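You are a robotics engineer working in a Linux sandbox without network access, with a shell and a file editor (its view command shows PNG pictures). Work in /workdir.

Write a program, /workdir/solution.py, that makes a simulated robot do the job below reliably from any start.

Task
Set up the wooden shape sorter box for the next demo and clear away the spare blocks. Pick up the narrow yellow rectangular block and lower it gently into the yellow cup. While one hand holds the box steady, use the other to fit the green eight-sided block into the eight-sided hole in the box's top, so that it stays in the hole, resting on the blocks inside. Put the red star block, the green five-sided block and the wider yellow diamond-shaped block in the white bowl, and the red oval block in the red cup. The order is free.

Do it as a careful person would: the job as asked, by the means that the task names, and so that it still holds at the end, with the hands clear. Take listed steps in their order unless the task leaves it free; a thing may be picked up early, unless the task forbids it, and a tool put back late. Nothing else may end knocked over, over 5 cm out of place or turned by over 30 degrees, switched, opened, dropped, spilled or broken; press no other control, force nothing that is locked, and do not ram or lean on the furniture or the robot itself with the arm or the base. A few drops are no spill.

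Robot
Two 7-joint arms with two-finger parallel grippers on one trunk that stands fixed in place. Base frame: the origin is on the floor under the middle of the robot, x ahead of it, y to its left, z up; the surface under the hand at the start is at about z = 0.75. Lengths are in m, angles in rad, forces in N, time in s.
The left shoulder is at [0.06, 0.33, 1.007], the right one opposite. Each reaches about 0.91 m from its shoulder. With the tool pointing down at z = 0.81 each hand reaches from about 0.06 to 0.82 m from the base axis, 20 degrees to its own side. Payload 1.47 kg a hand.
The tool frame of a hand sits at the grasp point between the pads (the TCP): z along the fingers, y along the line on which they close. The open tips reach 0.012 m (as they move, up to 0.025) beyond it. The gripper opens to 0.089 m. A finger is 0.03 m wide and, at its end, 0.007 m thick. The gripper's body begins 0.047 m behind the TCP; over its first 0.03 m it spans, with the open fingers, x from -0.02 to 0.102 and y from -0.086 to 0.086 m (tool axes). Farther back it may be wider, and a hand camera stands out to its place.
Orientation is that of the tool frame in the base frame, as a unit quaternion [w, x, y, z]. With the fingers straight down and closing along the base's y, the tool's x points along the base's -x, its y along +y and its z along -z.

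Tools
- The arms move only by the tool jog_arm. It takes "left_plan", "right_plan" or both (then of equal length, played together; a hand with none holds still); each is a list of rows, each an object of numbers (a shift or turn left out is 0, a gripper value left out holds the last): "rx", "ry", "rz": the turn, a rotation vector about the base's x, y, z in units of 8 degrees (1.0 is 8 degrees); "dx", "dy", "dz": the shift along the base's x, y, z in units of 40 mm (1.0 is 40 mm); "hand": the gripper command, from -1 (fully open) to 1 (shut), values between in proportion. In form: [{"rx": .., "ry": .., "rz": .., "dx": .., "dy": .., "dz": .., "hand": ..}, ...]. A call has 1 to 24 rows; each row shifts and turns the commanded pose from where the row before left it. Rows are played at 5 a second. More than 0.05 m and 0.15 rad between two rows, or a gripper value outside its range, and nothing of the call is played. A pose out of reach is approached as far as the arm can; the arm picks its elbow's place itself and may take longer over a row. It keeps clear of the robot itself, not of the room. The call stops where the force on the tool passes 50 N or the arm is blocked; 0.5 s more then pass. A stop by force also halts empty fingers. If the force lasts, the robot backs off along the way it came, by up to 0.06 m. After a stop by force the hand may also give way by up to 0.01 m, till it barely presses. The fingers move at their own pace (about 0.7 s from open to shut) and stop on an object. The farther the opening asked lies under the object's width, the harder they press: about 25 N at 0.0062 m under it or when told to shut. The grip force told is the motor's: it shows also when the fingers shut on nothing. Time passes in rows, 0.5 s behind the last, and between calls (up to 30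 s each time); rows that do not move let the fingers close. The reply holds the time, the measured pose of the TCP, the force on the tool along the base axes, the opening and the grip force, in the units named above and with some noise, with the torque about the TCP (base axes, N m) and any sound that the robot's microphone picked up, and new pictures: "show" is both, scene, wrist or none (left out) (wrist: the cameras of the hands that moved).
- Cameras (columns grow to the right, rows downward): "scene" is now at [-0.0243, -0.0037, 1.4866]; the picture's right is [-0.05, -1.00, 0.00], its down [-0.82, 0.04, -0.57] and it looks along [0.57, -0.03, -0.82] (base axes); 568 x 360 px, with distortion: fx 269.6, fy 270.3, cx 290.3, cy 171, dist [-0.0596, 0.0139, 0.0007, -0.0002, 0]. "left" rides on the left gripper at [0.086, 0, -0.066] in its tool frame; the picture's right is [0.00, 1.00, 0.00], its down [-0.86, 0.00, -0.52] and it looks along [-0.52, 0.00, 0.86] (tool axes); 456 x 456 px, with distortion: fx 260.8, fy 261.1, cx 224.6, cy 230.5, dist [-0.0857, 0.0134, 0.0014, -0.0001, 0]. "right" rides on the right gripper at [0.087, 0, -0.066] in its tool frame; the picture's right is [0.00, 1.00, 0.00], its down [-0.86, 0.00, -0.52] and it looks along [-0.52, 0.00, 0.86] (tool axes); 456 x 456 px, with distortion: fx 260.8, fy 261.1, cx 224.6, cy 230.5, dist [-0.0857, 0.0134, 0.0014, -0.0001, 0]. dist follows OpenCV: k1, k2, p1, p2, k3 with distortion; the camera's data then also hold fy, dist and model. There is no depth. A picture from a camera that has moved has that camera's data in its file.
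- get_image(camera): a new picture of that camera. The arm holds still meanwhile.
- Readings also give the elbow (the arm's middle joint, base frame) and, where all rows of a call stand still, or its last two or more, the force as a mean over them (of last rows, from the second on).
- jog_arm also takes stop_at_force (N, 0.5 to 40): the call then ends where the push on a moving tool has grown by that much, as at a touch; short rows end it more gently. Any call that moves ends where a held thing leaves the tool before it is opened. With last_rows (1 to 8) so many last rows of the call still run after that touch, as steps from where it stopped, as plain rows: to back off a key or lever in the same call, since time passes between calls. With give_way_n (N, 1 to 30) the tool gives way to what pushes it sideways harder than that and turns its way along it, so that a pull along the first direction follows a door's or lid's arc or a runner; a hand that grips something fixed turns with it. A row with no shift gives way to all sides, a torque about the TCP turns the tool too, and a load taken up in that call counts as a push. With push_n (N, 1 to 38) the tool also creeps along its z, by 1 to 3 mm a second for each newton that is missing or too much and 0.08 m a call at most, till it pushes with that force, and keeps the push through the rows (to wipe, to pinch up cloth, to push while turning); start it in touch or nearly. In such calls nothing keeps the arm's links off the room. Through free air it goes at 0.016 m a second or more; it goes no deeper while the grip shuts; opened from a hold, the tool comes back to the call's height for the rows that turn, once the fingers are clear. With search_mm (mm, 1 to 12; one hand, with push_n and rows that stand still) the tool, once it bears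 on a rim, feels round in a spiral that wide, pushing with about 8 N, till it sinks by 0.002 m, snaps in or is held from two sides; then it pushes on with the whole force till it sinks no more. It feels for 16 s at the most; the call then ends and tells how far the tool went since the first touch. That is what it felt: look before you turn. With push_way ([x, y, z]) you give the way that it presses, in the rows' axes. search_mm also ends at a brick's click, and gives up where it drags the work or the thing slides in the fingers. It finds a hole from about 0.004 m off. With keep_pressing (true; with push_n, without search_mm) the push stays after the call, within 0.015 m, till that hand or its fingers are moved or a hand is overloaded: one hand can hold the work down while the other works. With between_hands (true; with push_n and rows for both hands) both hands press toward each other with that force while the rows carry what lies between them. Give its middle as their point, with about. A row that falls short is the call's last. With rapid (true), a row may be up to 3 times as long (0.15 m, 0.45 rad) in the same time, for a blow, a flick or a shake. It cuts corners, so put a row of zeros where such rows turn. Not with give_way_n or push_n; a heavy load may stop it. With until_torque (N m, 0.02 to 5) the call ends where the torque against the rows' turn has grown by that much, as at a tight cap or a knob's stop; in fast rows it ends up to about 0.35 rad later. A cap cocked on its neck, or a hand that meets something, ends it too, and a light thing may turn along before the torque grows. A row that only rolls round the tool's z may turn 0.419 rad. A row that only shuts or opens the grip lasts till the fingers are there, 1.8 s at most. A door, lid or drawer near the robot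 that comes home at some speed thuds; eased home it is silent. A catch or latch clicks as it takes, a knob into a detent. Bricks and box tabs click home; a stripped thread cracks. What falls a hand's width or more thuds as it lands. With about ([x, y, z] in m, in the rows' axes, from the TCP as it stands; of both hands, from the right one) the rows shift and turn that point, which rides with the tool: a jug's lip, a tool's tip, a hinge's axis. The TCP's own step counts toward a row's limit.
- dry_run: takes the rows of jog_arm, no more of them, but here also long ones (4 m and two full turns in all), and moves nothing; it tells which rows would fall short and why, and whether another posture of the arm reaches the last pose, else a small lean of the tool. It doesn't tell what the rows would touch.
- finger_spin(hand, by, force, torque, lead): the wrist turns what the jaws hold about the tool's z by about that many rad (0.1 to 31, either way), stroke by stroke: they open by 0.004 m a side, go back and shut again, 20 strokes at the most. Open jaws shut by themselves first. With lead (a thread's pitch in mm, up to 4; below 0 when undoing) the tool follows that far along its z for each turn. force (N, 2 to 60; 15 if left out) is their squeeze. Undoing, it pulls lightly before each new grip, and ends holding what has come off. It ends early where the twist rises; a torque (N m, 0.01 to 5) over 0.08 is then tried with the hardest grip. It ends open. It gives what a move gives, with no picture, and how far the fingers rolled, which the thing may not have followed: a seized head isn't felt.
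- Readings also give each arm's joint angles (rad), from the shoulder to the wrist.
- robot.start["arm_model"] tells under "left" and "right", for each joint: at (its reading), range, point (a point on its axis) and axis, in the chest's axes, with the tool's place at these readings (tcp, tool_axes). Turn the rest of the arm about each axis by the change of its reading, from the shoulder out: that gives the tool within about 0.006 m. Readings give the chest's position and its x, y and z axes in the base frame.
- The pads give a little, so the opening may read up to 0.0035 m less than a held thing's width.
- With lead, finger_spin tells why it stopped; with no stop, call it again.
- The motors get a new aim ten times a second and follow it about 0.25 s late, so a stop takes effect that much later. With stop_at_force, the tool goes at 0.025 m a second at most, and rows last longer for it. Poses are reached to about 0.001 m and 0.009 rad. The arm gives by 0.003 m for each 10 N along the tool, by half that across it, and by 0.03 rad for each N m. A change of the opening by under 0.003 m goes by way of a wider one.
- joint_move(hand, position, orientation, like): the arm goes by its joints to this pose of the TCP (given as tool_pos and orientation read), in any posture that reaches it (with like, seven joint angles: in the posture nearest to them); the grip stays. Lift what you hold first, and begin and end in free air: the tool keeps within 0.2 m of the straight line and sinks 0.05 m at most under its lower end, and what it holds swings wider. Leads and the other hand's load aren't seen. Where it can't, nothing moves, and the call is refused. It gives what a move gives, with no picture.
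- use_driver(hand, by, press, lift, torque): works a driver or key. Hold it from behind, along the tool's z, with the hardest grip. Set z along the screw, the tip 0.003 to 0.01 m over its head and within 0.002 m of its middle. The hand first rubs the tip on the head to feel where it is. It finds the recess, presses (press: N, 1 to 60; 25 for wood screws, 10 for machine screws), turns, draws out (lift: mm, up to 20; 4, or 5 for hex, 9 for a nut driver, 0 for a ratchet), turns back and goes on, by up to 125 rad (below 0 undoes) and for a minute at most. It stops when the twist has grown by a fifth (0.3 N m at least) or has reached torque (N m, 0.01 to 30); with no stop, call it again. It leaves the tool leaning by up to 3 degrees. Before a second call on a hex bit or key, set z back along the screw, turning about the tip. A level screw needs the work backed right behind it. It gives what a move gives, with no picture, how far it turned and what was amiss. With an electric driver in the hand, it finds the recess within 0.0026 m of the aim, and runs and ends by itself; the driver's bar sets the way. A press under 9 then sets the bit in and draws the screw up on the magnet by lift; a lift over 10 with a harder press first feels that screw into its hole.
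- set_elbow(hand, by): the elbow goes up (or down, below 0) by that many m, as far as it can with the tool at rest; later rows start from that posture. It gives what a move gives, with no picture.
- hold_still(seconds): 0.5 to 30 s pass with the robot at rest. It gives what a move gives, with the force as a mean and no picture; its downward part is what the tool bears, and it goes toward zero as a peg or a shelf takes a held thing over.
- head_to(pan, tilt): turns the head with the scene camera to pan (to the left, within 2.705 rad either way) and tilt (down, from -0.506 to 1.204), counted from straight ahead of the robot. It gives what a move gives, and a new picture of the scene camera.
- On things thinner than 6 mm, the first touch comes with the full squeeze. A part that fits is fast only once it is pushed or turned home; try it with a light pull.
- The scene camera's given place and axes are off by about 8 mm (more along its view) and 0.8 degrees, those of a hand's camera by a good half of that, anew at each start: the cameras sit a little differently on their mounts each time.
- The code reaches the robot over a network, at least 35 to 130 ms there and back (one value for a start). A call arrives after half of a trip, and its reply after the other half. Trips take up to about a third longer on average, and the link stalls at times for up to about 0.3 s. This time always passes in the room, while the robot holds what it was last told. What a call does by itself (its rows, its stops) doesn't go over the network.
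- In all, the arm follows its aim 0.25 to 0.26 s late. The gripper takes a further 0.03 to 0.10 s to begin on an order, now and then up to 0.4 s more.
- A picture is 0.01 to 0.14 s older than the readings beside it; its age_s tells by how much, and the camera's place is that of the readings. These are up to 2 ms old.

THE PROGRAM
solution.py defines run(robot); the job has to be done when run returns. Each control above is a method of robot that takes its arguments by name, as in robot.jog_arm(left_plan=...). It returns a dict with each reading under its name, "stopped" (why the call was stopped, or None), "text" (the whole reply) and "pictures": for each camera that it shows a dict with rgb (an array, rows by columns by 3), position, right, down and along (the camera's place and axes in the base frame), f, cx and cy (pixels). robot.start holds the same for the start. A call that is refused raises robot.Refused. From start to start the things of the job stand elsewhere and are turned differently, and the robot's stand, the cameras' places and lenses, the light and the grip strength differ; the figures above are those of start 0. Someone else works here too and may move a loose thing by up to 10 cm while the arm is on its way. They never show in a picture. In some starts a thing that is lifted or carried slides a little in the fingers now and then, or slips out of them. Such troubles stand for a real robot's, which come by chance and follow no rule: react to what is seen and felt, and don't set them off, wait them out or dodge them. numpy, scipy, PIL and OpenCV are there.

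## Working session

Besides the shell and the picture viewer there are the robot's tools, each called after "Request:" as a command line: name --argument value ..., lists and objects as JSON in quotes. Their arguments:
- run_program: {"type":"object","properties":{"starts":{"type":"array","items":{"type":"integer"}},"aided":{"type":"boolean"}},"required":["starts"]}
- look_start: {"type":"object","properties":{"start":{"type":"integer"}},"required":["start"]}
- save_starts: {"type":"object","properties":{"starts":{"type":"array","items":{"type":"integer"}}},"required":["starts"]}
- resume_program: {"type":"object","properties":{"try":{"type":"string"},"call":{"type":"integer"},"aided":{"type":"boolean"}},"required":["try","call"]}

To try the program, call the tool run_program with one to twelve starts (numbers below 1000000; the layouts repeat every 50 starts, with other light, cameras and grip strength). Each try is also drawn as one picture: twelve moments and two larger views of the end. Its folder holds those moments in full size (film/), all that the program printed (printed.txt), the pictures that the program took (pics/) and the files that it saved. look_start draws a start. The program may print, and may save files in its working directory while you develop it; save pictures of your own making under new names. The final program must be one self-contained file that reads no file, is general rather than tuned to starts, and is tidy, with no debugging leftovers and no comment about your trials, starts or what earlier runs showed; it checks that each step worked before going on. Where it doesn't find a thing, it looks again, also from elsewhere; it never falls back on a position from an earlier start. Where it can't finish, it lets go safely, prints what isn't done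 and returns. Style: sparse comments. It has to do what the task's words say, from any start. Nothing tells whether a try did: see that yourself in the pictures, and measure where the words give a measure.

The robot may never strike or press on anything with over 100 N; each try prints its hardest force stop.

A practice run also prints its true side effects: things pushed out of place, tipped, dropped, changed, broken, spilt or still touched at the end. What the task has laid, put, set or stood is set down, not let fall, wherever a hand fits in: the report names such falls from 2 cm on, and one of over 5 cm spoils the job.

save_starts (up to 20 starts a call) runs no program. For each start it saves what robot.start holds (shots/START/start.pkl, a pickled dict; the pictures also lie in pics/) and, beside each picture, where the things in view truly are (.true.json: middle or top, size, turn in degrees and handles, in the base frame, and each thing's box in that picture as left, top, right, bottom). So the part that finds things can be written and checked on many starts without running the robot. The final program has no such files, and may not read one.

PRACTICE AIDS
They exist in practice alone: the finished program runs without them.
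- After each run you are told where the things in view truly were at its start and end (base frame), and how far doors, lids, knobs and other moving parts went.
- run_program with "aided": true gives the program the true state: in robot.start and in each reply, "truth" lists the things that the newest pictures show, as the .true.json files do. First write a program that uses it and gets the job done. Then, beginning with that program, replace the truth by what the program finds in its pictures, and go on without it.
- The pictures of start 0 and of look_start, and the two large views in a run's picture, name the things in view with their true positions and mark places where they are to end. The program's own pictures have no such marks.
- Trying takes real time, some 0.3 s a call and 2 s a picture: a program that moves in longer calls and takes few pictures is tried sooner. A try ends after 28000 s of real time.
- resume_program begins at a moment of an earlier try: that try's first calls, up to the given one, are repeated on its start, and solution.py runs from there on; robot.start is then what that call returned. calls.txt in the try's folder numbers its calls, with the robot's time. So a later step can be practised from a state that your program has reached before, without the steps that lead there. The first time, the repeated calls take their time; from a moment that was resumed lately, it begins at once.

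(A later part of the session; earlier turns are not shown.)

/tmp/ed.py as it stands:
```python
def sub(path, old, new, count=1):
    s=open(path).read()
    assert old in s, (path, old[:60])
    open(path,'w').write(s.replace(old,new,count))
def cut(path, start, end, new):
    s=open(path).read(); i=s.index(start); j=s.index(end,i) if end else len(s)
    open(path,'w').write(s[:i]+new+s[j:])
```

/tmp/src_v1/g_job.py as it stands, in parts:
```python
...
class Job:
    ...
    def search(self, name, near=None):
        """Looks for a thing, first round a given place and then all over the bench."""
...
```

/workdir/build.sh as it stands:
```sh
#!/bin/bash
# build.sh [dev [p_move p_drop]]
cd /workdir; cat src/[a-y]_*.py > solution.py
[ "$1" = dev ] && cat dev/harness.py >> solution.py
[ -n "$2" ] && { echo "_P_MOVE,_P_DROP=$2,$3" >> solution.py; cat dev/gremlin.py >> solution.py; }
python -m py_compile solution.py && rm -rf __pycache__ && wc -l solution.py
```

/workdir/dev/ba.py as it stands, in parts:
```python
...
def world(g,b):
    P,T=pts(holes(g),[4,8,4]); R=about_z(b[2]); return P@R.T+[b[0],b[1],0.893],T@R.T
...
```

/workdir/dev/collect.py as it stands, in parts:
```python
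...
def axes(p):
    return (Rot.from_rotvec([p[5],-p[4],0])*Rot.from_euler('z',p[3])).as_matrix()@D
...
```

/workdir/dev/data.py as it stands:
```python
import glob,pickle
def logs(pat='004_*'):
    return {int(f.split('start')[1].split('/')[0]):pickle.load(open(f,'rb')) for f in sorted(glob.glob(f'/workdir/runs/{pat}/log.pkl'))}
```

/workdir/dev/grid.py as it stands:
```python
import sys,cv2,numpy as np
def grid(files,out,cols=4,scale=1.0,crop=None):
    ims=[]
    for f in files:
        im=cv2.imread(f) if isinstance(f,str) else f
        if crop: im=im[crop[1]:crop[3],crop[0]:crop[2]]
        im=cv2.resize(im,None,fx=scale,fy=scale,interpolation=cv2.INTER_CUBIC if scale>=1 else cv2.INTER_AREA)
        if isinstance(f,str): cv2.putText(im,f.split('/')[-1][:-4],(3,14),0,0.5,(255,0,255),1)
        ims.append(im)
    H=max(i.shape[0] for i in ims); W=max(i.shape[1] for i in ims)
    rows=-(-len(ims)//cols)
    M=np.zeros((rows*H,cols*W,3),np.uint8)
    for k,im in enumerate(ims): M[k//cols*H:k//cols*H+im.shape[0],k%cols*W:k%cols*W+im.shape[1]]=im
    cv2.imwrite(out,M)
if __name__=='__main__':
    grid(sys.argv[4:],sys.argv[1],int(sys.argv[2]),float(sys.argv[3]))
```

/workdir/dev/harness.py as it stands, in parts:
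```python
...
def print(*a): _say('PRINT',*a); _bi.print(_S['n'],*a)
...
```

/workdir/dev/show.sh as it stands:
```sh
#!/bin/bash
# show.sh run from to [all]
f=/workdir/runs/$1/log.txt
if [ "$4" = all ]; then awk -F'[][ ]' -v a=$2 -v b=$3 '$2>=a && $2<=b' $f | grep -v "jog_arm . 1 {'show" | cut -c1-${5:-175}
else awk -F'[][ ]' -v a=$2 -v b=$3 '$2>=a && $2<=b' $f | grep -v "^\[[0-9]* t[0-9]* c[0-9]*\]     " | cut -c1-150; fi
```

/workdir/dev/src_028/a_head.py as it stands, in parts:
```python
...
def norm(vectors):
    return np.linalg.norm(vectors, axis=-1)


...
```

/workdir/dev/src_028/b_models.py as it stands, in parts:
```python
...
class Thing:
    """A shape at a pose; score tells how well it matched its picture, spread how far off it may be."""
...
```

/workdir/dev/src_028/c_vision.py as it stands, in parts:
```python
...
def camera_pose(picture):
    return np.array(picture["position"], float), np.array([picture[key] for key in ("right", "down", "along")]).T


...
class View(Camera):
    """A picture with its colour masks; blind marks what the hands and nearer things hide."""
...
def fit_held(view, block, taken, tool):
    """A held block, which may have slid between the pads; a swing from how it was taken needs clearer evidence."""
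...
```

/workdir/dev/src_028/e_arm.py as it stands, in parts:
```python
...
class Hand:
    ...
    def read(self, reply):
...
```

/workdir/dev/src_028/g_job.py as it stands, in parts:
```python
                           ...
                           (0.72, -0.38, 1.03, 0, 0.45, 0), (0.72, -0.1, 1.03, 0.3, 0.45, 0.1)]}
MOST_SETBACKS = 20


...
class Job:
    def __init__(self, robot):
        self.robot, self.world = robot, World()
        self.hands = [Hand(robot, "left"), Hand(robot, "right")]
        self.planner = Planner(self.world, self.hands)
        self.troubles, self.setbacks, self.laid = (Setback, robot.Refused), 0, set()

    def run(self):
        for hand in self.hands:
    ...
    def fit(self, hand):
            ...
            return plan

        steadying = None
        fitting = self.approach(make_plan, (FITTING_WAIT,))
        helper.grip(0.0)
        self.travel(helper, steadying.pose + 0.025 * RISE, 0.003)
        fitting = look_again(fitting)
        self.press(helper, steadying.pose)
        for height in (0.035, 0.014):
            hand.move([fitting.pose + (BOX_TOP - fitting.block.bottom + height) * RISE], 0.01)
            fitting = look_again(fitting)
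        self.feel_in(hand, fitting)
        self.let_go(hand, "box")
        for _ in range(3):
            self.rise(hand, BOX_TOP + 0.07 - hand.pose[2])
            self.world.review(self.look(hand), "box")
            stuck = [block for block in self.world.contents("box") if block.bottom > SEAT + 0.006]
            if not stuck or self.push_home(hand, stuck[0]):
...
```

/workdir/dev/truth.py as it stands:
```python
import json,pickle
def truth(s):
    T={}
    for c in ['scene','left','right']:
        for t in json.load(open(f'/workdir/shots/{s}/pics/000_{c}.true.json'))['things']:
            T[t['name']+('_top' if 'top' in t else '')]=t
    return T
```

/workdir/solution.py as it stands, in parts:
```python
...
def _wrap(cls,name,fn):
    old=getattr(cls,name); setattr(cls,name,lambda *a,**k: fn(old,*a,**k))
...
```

```bash
cd /workdir && dev/show.sh 029_start1044 158 186 | grep -v travel | cut -c1-135; python - <<'E'
import cv2,numpy as np
ims=[cv2.imread(f'/workdir/runs/028_start1044/pics/{n}_left.png') for n in (200,210,212,231,233,250)]
cv2.imwrite('/workdir/dev/g.png',np.vstack([np.hstack(ims[:3]),np.hstack(ims[3:])]))
E
```

```text
[158 t308 c46]  lower (5,) False miss [-0.6  0.7 -2.3 -5.1 -0.1  4.1]
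[161 t311 c46]   fit  41 s0.47 moved [ 1.5 -1.5 -1.9] [-0.1 -1.2 -0.2]
[161 t311 c46]   held octagon [0.538 0.301 0.77 ] s0.00 sp3 ERR [-0.7  1.7  0. ] 0 tilt 1/0 [-0.733  0.001  0.758]
[162 t313 c46] == fit []
[162 t313 c46]  steadying [ 0.794  0.259  0.922 -0.184  0.312 -0.054] [0.774 0.129 0.916 1.309 0.298 1.111] 4.9
[165 t322 c47]   fit  42 s0.55 moved [-1.1  1.1  2. ] [ 0.1 -0.2  0.2]
[165 t322 c47]   held octagon [0.796 0.259 0.98 ] s0.00 sp3 ERR [ 0.3 -0.1 -0. ] -0 tilt 0/1 [-0.733  0.001  0.758]
[165 t322 c47]  steadying [ 0.795  0.26   0.922 -0.182  0.315 -0.056] [0.772 0.135 0.919 1.047 0.475 0.823] 2.4
[171 t335 c47]   fit  43 s0.52 moved [ 0.1  0.  -0.1] [ 0.1 -0.   0. ]
[171 t335 c47]   held octagon [0.796 0.259 0.98 ] s0.00 sp3 ERR [ 1.3 -0.3  1. ] -0 tilt 0/1 [-0.733  0.001  0.758]
[171 t335 c47] == press []
[172 t339 c47]  lower (4, 0.002) True miss [ 0.7 -1.1  8.1 -4.2  1.8  2.1]
[175 t343 c48]   fit  44 s0.52 moved [ 0.1 -0.2  0.3] [-0.  -0.1 -0.1]
[175 t343 c48]   held octagon [0.797 0.26  0.949] s0.00 sp3 ERR [ 1.2 -0.6  0.6] -0 tilt 0/1 [-0.733  0.001  0.758]
[175 t343 c48]   see 44 box [0.794 0.219 0.822] s0.83 sp5 ERR [-0.3 -0.3  0.5] -0 tilt 0/0
[177 t346 c48]   fit  45 s0.46 moved [-0.   0.  -0.4] [0.4 0.1 0.1]
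[177 t346 c48]   held octagon [0.799 0.26  0.927] s0.00 sp3 ERR [ 0.8 -0.1  0.2] 0 tilt 1/2 [-0.733  0.001  0.758]
[177 t346 c48]   see 45 box [0.794 0.219 0.822] s0.80 sp5 ERR [-0.4 -0.3  0.5] -0 tilt 0/0
[179 t351 c48]  lower (5, 0.001) False miss [-0.8 -0.5 -0.9  2.7  3.7  0.2]
[180 t353 c48]  lower (8, 0.002) False miss [-0.  -0.1 -0.8 -3.3 -6.6 -1.9]
[184 t357 c48]   see 46 box [0.794 0.219 0.822] s0.80 sp5 ERR [-0.4 -0.   0.5] -0 tilt 0/0
[184 t357 c49]  in_goal 46 octagon [0.798 0.26  0.877] s0.59 sp4 ERR [0.4 0.4 1. ] -0 tilt 0/2
[186 t360 c49] == finish []
```

View /workdir/dev/g.png

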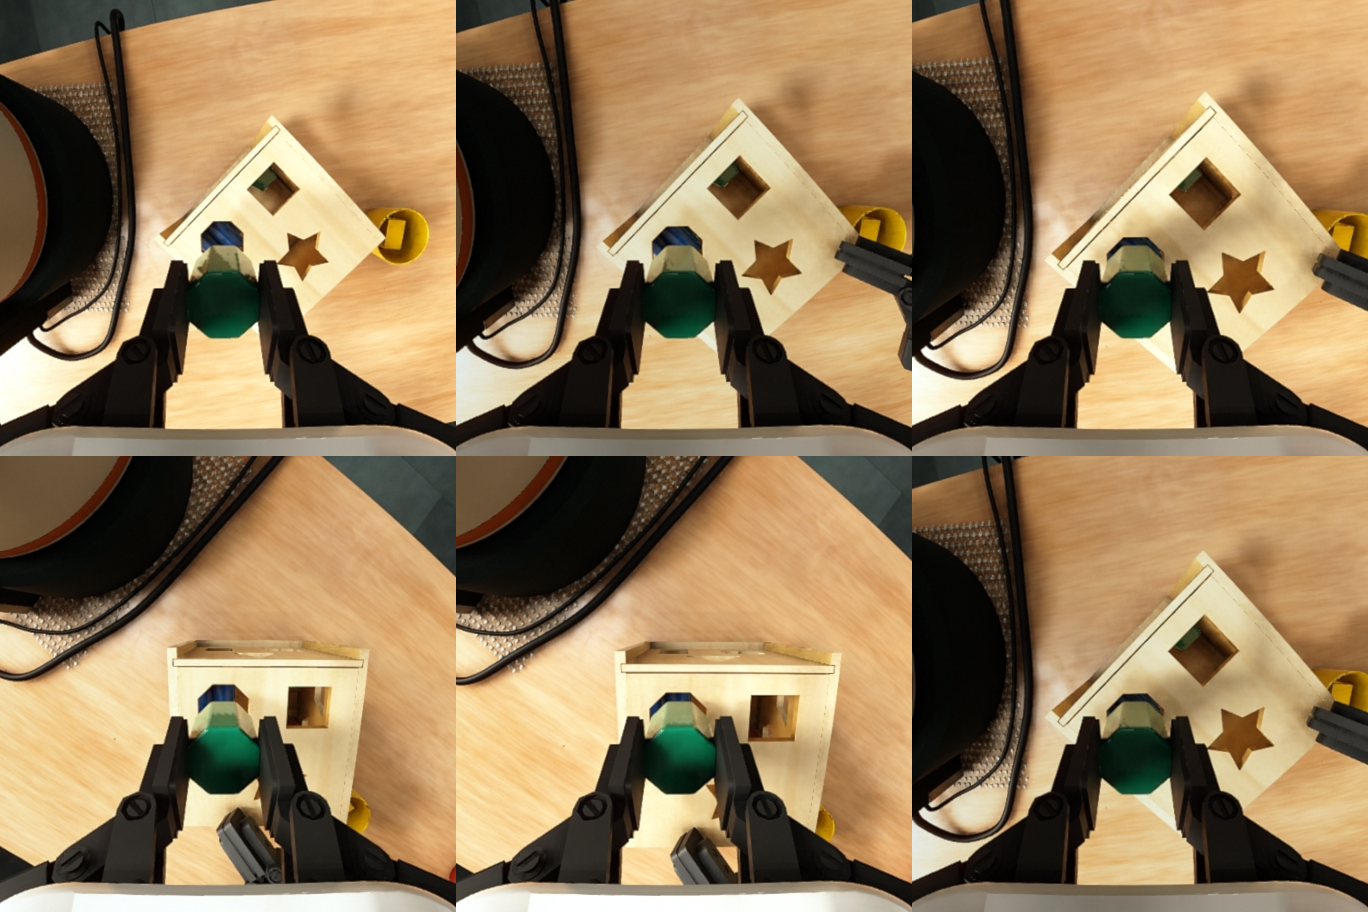

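```bash
cd /workdir && cat runs/028_start1044/pics/212_left.json | head -c 700; echo; ls runs/028_start1044/pics | grep png | tail -18 | xargs; cat > dev/q6.py <<'E'
exec(open('/workdir/dev/lib.py').read())
L=pickle.load(open('/workdir/runs/029_start1044/log.pkl','rb'))
e=L[42]; b0,f0,tool0=e['inhand']; o0,A0=camera_pose(e['pic']); mount=e['mount']
def load(n):
    p=json.load(open(f'/workdir/runs/028_start1044/pics/{n}_left.json')); p['rgb']=cv2.imread(f'/workdir/runs/028_start1044/pics/{n}_left.png')[...,::-1].copy(); return p
cen=(f0[1]-o0)@A0; ax=A0.T@f0[2]; tl=A0.T@tool0; tc,ta=cen.copy(),ax.copy()
for n in map(int,sys.argv[1:]):
    p=load(n); o,A=camera_pose(p); v=View(p,mount)
    blk=Thing('octagon',o+A@cen,A@ax); tk=Thing('octagon',o+A@tc,A@ta); T=A@tl
    f=fit_held(v,blk,tk,T)
    print(n,'s%.2f'%f.score,(f.centre-blk.centre)@T*1000,Rotation.from_matrix(f.axes@blk.axes.T).as_rotvec(degrees=True)@T,'tilt',np.degrees(np.arccos(abs(f.axes[2,2]))).round(1),'tool z',T[:,2],'cam',o*1000)
    if f.sure: cen,ax=(f.centre-o)@A,A.T@f.axes
E
python dev/q6.py 200 205 210 212 220 222 226 231 233 241 244 248 250
```

```text
{"position": [0.8533, 0.2494, 1.0454], "right": [-0.1839, -0.9829, -0.0073], "down": [-0.9608, 0.1781, 0.2124], "along": [-0.2074, 0.046, -0.9771], "f": 260.8, "cx": 224.6, "cy": 230.5, "fy": 261.1, "dist": [-0.0857, 0.0134, 0.0014, -0.0001, 0], "model": "radial", "age_s": 0.023}
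182_right.png 187_left.png 190_left.png 195_left.png 200_left.png 205_left.png 210_left.png 212_left.png 220_left.png 222_left.png 226_left.png 231_left.png 233_left.png 241_left.png 244_left.png 248_left.png 250_left.png 258_left.png
200 s0.57 [0.63 0.03 1.04] [ 0.15 -0.46 -0.36] tilt 2.4 tool z [ 0.36 -0.06 -0.93] cam [ 844.8  250.3 1103.9]
205 s0.56 [ 0.05  0.03 -0.06] [ 0.08 -0.04 -0.  ] tilt 2.4 tool z [ 0.36 -0.06 -0.93] cam [ 844.9  250.6 1104.3]
210 s0.54 [ 0.05 -0.07 -0.03] [-0.16  0.01  0.13] tilt 0.3 tool z [ 0.32 -0.06 -0.95] cam [ 850.5  250.1 1067.3]
212 s0.58 [-4.66  0.03  2.25] [-0.   -5.27 -0.35] tilt 5.3 tool z [ 0.32 -0.05 -0.95] cam [ 853.3  249.4 1045.4]
220 s0.59 [ 4.37 -0.12 -2.05] [-0.05  5.55  1.24] tilt 5.3 tool z [ 0.33  0.23 -0.92] cam [ 837.5  289.4 1107.6]
222 s0.59 [-0.08  0.05  0.05] [-0.1  -0.04 -0.24] tilt 1.2 tool z [ 0.28  0.18 -0.94] cam [ 842.9  294.2 1102.3]
226 s0.60 [-0.03  0.    0.01] [ 0.    0.02 -0.01] tilt 0.9 tool z [ 0.28  0.18 -0.94] cam [ 842.9  294.1 1102.2]
231 s0.57 [ 0.16  0.04 -0.12] [-0.02  0.01  0.2 ] tilt nan tool z [ 0.26  0.18 -0.95] cam [ 843.9  293.3 1066.3]
233 s0.57 [-0.67  0.   -0.43] [ 0.01 -4.62 -0.  ] tilt 4.5 tool z [ 0.26  0.18 -0.95] cam [ 845.1  293.1 1045.8]
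241 s0.59 [-0.78  0.06  0.91] [-0.02  1.98 -1.04] tilt 2.7 tool z [ 0.4  -0.07 -0.91] cam [ 845.2  253.8 1107.4]
244 s0.59 [ 0.44  0.05 -0.21] [-0.03  0.54 -0.31] tilt 3.4 tool z [ 0.4  -0.07 -0.91] cam [ 844.8  253.9 1107.3]
248 s0.60 [ 0.5   0.   -0.22] [-0.08  0.64  0.18] tilt 2.0 tool z [ 0.37 -0.07 -0.93] cam [ 848.   251.3 1071.6]
250 s0.55 [-4.13 -0.04  1.97] [-0.08 -4.78  0.04] tilt 4.2 tool z [ 0.35 -0.06 -0.94] cam [ 849.4  249.9 1047.7]/workdir/dev/q6.py:11: RuntimeWarning: invalid value encountered in arccos
  print(n,'s%.2f'%f.score,(f.centre-blk.centre)@T*1000,Rotation.from_matrix(f.axes@blk.axes.T).as_rotvec(degrees=True)@T,'tilt',np.degrees(np.arccos(abs(f.axes[2,2]))).round(1),'tool z',T[:,2],'cam',o*1000)
```

```bash
cd /workdir && python - <<'E'
import glob,re,numpy as np
rows=[]
for f in sorted(glob.glob('runs/0[12]*_start*/log.txt')):
    L=open(f).read().split('\n')
    idx=[i for i,l in enumerate(L) if '== press' in l]
    if not idx: continue
    i0=idx[0]; box=None; out=[]; mv=[]
    for i,l in enumerate(L):
        m=re.search(r'see \d+ box .*ERR \[(.*?)\]',l)
        if m:
            box=np.array(m[1].split(),float)[:2]
            if out and i>i0 and i-out[-1][2]<4: out[-1][1]=box
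        m=re.search(r'fit +\d+ s\S+ moved \[(.*?)\] \[(.*?)\]',l)
        if m and i>i0: mv.append(np.array(m[1].split()+m[2].split(),float))
        m=re.search(r'held octagon.*ERR \[(.*?)\]',l)
        if m and i>i0: out.append([np.array(m[1].split(),float)[:2],box,i])
        if i>i0 and ('lower (5' in l or 'PRINT' in l): break
    if len(mv)==2:
        e=[np.linalg.norm(o[0]-o[1]) for o in out] if len(out)==2 and out[0][1] is not None else [np.nan]*2
        rows.append((f[5:18],*e,np.linalg.norm(mv[0][:3]),abs(mv[0][4]),np.linalg.norm(mv[1][:3]),abs(mv[1][4])))
A=np.array([r[1:] for r in rows]); print(len(A),np.isfinite(A[:,0]).sum())
print('rel err 35mm / 14mm: mean',np.nanmean(A[:,:2],0).round(2),'p90',np.nanpercentile(A[:,:2],90,axis=0).round(2),'max',np.nanmax(A[:,:2],0).round(2))
for r in rows:
    if max(r[3],r[5])>2 or max(r[4],r[6])>2: print(r[0],np.round(r[1:],1))
E
```

```text
79 67
rel err 35mm / 14mm: mean [1.19 1.04] p90 [2.27 1.81] max [4.44 2.56]
010_start6/lo [0.  1.5 0.5 0.2 2.2 2.8]
016_start8/lo [2.6 0.4 0.8 0.5 3.5 3.1]
019_start31/l [1.8 0.8 1.1 0.6 0.8 2.4]
022_start139/ [1.2 1.  4.6 0.3 0.1 0.1]
023_start111/ [0.9 0.9 2.3 1.2 0.2 0.1]
024_start216/ [nan nan 3.  0.4 0.4 0.2]
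024_start221/ [nan nan 2.1 2.4 0.4 0. ]
```

```bash
cd /workdir && PYTHONPATH=dev python - <<'E'
from ed import sub
sub('src/g_job.py','''MOST_SETBACKS = 20
''','''FITTING_LOOKS = [(0.035, 0.014), (0.035,)]  # used in turn: close up, the hole's rim can pass for the block's edge
MOST_SETBACKS = 20
''')
sub('src/g_job.py','''robot.Refused), 0, set()
''','''robot.Refused), 0, set()
        self.fitting_looks = itertools.cycle(FITTING_LOOKS)
''')
sub('src/g_job.py','''        for height in (0.035, 0.014):
''','''        for height in next(self.fitting_looks):
''')
E
./build.sh dev && cat >> solution.py <<'E'
FITTING_LOOKS=FITTING_LOOKS[::-1]
def _only(old,j,name):
    if name in('rectangle','octagon'): return old(j,name)
    j.world.done.add(name)
_wrap(Job,'transfer',_only)
E
python -m py_compile solution.py && rm -rf __pycache__
```

```text
1692 solution.py
```

Request:
run_program --starts '[1044,1047,1011]' --aided true

```text
start 1044: the program ran to its end; ended at 170 s after 81 calls; force stops 0; side effects: none; picture: runs/030_start1044/film.png
truly, at the start (base frame, m): rectangle block middle [0.744, 0.226, 0.913], turned -161.0 degrees; cup yellow top [0.746, 0.048, 0.754], turned -22.0 degrees; shape sorter box middle [0.794, 0.219, 0.821], turned -145.0 degrees; octagon block middle [0.54, 0.299, 0.77], turned 39.0 degrees; octagon hole top [0.799, 0.261, 0.886], turned -145.0 degrees; star block middle [0.579, 0.065, 0.77], turned -11.0 degrees; bowl top [0.569, -0.307, 0.757], turned 88.0 degrees; pentagon block middle [0.612, -0.096, 0.77], turned 151.0 degrees; diamond block middle [0.757, -0.114, 0.77], turned 2.0 degrees; oval block middle [0.535, 0.146, 0.77], turned 141.0 degrees; cup red top [0.765, -0.276, 0.754], turned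 -151.0 degrees
truly, at the end (base frame, m): rectangle block middle [0.746, 0.049, 0.774], turned -120.0 degrees; cup yellow top [0.747, 0.048, 0.754], turned -21.0 degrees; shape sorter box middle [0.794, 0.219, 0.821], turned -145.0 degrees; octagon block middle [0.798, 0.26, 0.876], turned 125.0 degrees; octagon hole top [0.799, 0.261, 0.886], turned -145.0 degrees; star block middle [0.579, 0.065, 0.77], turned -11.0 degrees; bowl top [0.569, -0.307, 0.757], turned 88.0 degrees; pentagon block middle [0.612, -0.096, 0.77], turned 151.0 degrees; diamond block middle [0.757, -0.114, 0.77], turned 2.0 degrees; oval block middle [0.535, 0.146, 0.77], turned 141.0 degrees; round peg middle [0.591, -0.49, 0.784], turned -90.0 degrees; sorting tray middle [0.556, -0.55, 0.762], turned -90.0 degrees; square peg middle [0.591, -0.54, 0.784], turned -90.0 degrees
truly, parts that move: sliding lid slides from 0 (shut) to 120 (open) mm: -0 at the start, -0 to -0 on the way, -0 at the end; controller turret turns from 0 (shut) to -50 (open) degrees: 0 at the start, 0 to 0 on the way, 0 at the end

start 1047: the program ran to its end; ended at 222 s after 117 calls; force stops 0; side effects: none; picture: runs/030_start1047/film.png
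truly, at the start (base frame, m): rectangle block middle [0.842, 0.123, 0.913], turned 16.0 degrees; cup yellow top [0.623, 0.033, 0.754], turned -46.0 degrees; shape sorter box middle [0.792, 0.134, 0.821], turned 31.0 degrees; octagon block middle [0.493, 0.099, 0.77], turned -49.0 degrees; octagon hole top [0.785, 0.092, 0.886], turned 31.0 degrees; star block middle [0.413, 0.163, 0.77], turned -20.0 degrees; bowl top [0.734, -0.372, 0.757], turned 12.0 degrees; pentagon block middle [0.78, -0.071, 0.77], turned -55.0 degrees; diamond block middle [0.559, -0.093, 0.77], turned 44.0 degrees; oval block middle [0.533, 0.018, 0.77], turned 145.0 degrees; cup red top [0.807, -0.164, 0.754], turned -179.0 degrees
truly, at the end (base frame, m): rectangle block middle [0.622, 0.032, 0.774], turned -120.0 degrees; cup yellow top [0.623, 0.033, 0.754], turned -46.0 degrees; shape sorter box middle [0.792, 0.134, 0.821], turned 32.0 degrees; octagon block middle [0.785, 0.093, 0.876], turned -148.0 degrees; octagon hole top [0.785, 0.092, 0.886], turned 32.0 degrees; star block middle [0.413, 0.163, 0.77], turned -20.0 degrees; bowl top [0.734, -0.372, 0.757], turned 12.0 degrees; pentagon block middle [0.78, -0.071, 0.77], turned -55.0 degrees; diamond block middle [0.559, -0.093, 0.77], turned 44.0 degrees; oval block middle [0.533, 0.018, 0.77], turned 145.0 degrees; cup red top [0.807, -0.164, 0.754], turned -179.0 degrees; round peg middle [0.577, -0.54, 0.784], turned -90.0 degrees; square peg middle [0.577, -0.59, 0.784], turned -90.0 degrees; sorting tray middle [0.542, -0.6, 0.762], turned -90.0 degrees
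truly, parts that move: sliding lid slides from 0 (shut) to 120 (open) mm: -0 at the start, -0 to -0 on the way, -0 at the end

start 1011: the program ran to its end; ended at 161 s after 78 calls; force stops 0; side effects: none; picture: runs/030_start1011/film.png
truly, at the start (base frame, m): rectangle block middle [0.374, 0.129, 0.913], turned -80.0 degrees; shape sorter box middle [0.389, 0.177, 0.821], turned -64.0 degrees; octagon block middle [0.564, 0.265, 0.77], turned 105.0 degrees; octagon hole top [0.349, 0.188, 0.886], turned -64.0 degrees; star block middle [0.456, -0.031, 0.77], turned -116.0 degrees; bowl top [0.386, -0.346, 0.757], turned -175.0 degrees; pentagon block middle [0.49, -0.213, 0.77], turned -157.0 degrees; diamond block middle [0.348, -0.064, 0.77], turned 132.0 degrees; oval block middle [0.518, -0.128, 0.77], turned -76.0 degrees; cup red top [0.583, -0.446, 0.754], turned 25.0 degrees; clover block middle [0.342, 0.183, 0.839], turned 26.0 degrees; sliding lid middle [0.363, 0.232, 0.829], slid to -0.0 (shut 0.0, open 0.12); parallelogram block middle [0.363, 0.132, 0.779], turned -60.0 degrees; triangle block middle [0.443, 0.163, 0.779], turned -30.0 degrees; square block middle [0.342, 0.183, 0.774], turned -64.0 degrees; trapezoid block middle [0.411, 0.229, 0.779], turned 116.0 degrees
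truly, at the end (base frame, m): rectangle block middle [0.634, -0.025, 0.774], turned -120.0 degrees; shape sorter box middle [0.389, 0.177, 0.821], turned -64.0 degrees; octagon block middle [0.35, 0.188, 0.876], turned 161.0 degrees; octagon hole top [0.349, 0.188, 0.886], turned -64.0 degrees; star block middle [0.456, -0.031, 0.77], turned -116.0 degrees; bowl top [0.386, -0.346, 0.757], turned -175.0 degrees; pentagon block middle [0.49, -0.213, 0.77], turned -157.0 degrees; diamond block middle [0.348, -0.064, 0.77], turned 132.0 degrees; oval block middle [0.518, -0.128, 0.77], turned -76.0 degrees; cup red top [0.583, -0.446, 0.754], turned 25.0 degrees; round peg middle [0.414, -0.54, 0.784], turned -90.0 degrees; square peg middle [0.414, -0.59, 0.784], turned -90.0 degrees; hexagonal peg middle [0.414, -0.64, 0.784], turned -90.0 degrees; sorting tray middle [0.379, -0.6, 0.762], turned -90.0 degrees; bowl middle [0.386, -0.346, 0.778], turned -175.0 degrees; sliding lid middle [0.363, 0.232, 0.829], slid to -0.0 (shut 0.0, open 0.12)
truly, parts that move: sliding lid slides from 0 (shut) to 120 (open) mm: -0 at the start, -0 to -0 on the way, -0 at the end
```

```bash
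cd /workdir && ./build.sh && grep -c "_say\|_LOG\|FORCED\|_only" solution.py; awk 'length>120' solution.py | wc -l; diff dev/final_028.py solution.py; cp solution.py dev/final_031.py
```

```text
1595 solution.py
0
0
1217a1218
> FITTING_LOOKS = [(0.035, 0.014), (0.035,)]  # used in turn: close up, the hole's rim can pass for the block's edge
1231a1233
>         self.fitting_looks = itertools.cycle(FITTING_LOOKS)
1536c1538
<         for height in (0.035, 0.014):
---
>         for height in next(self.fitting_looks):
```

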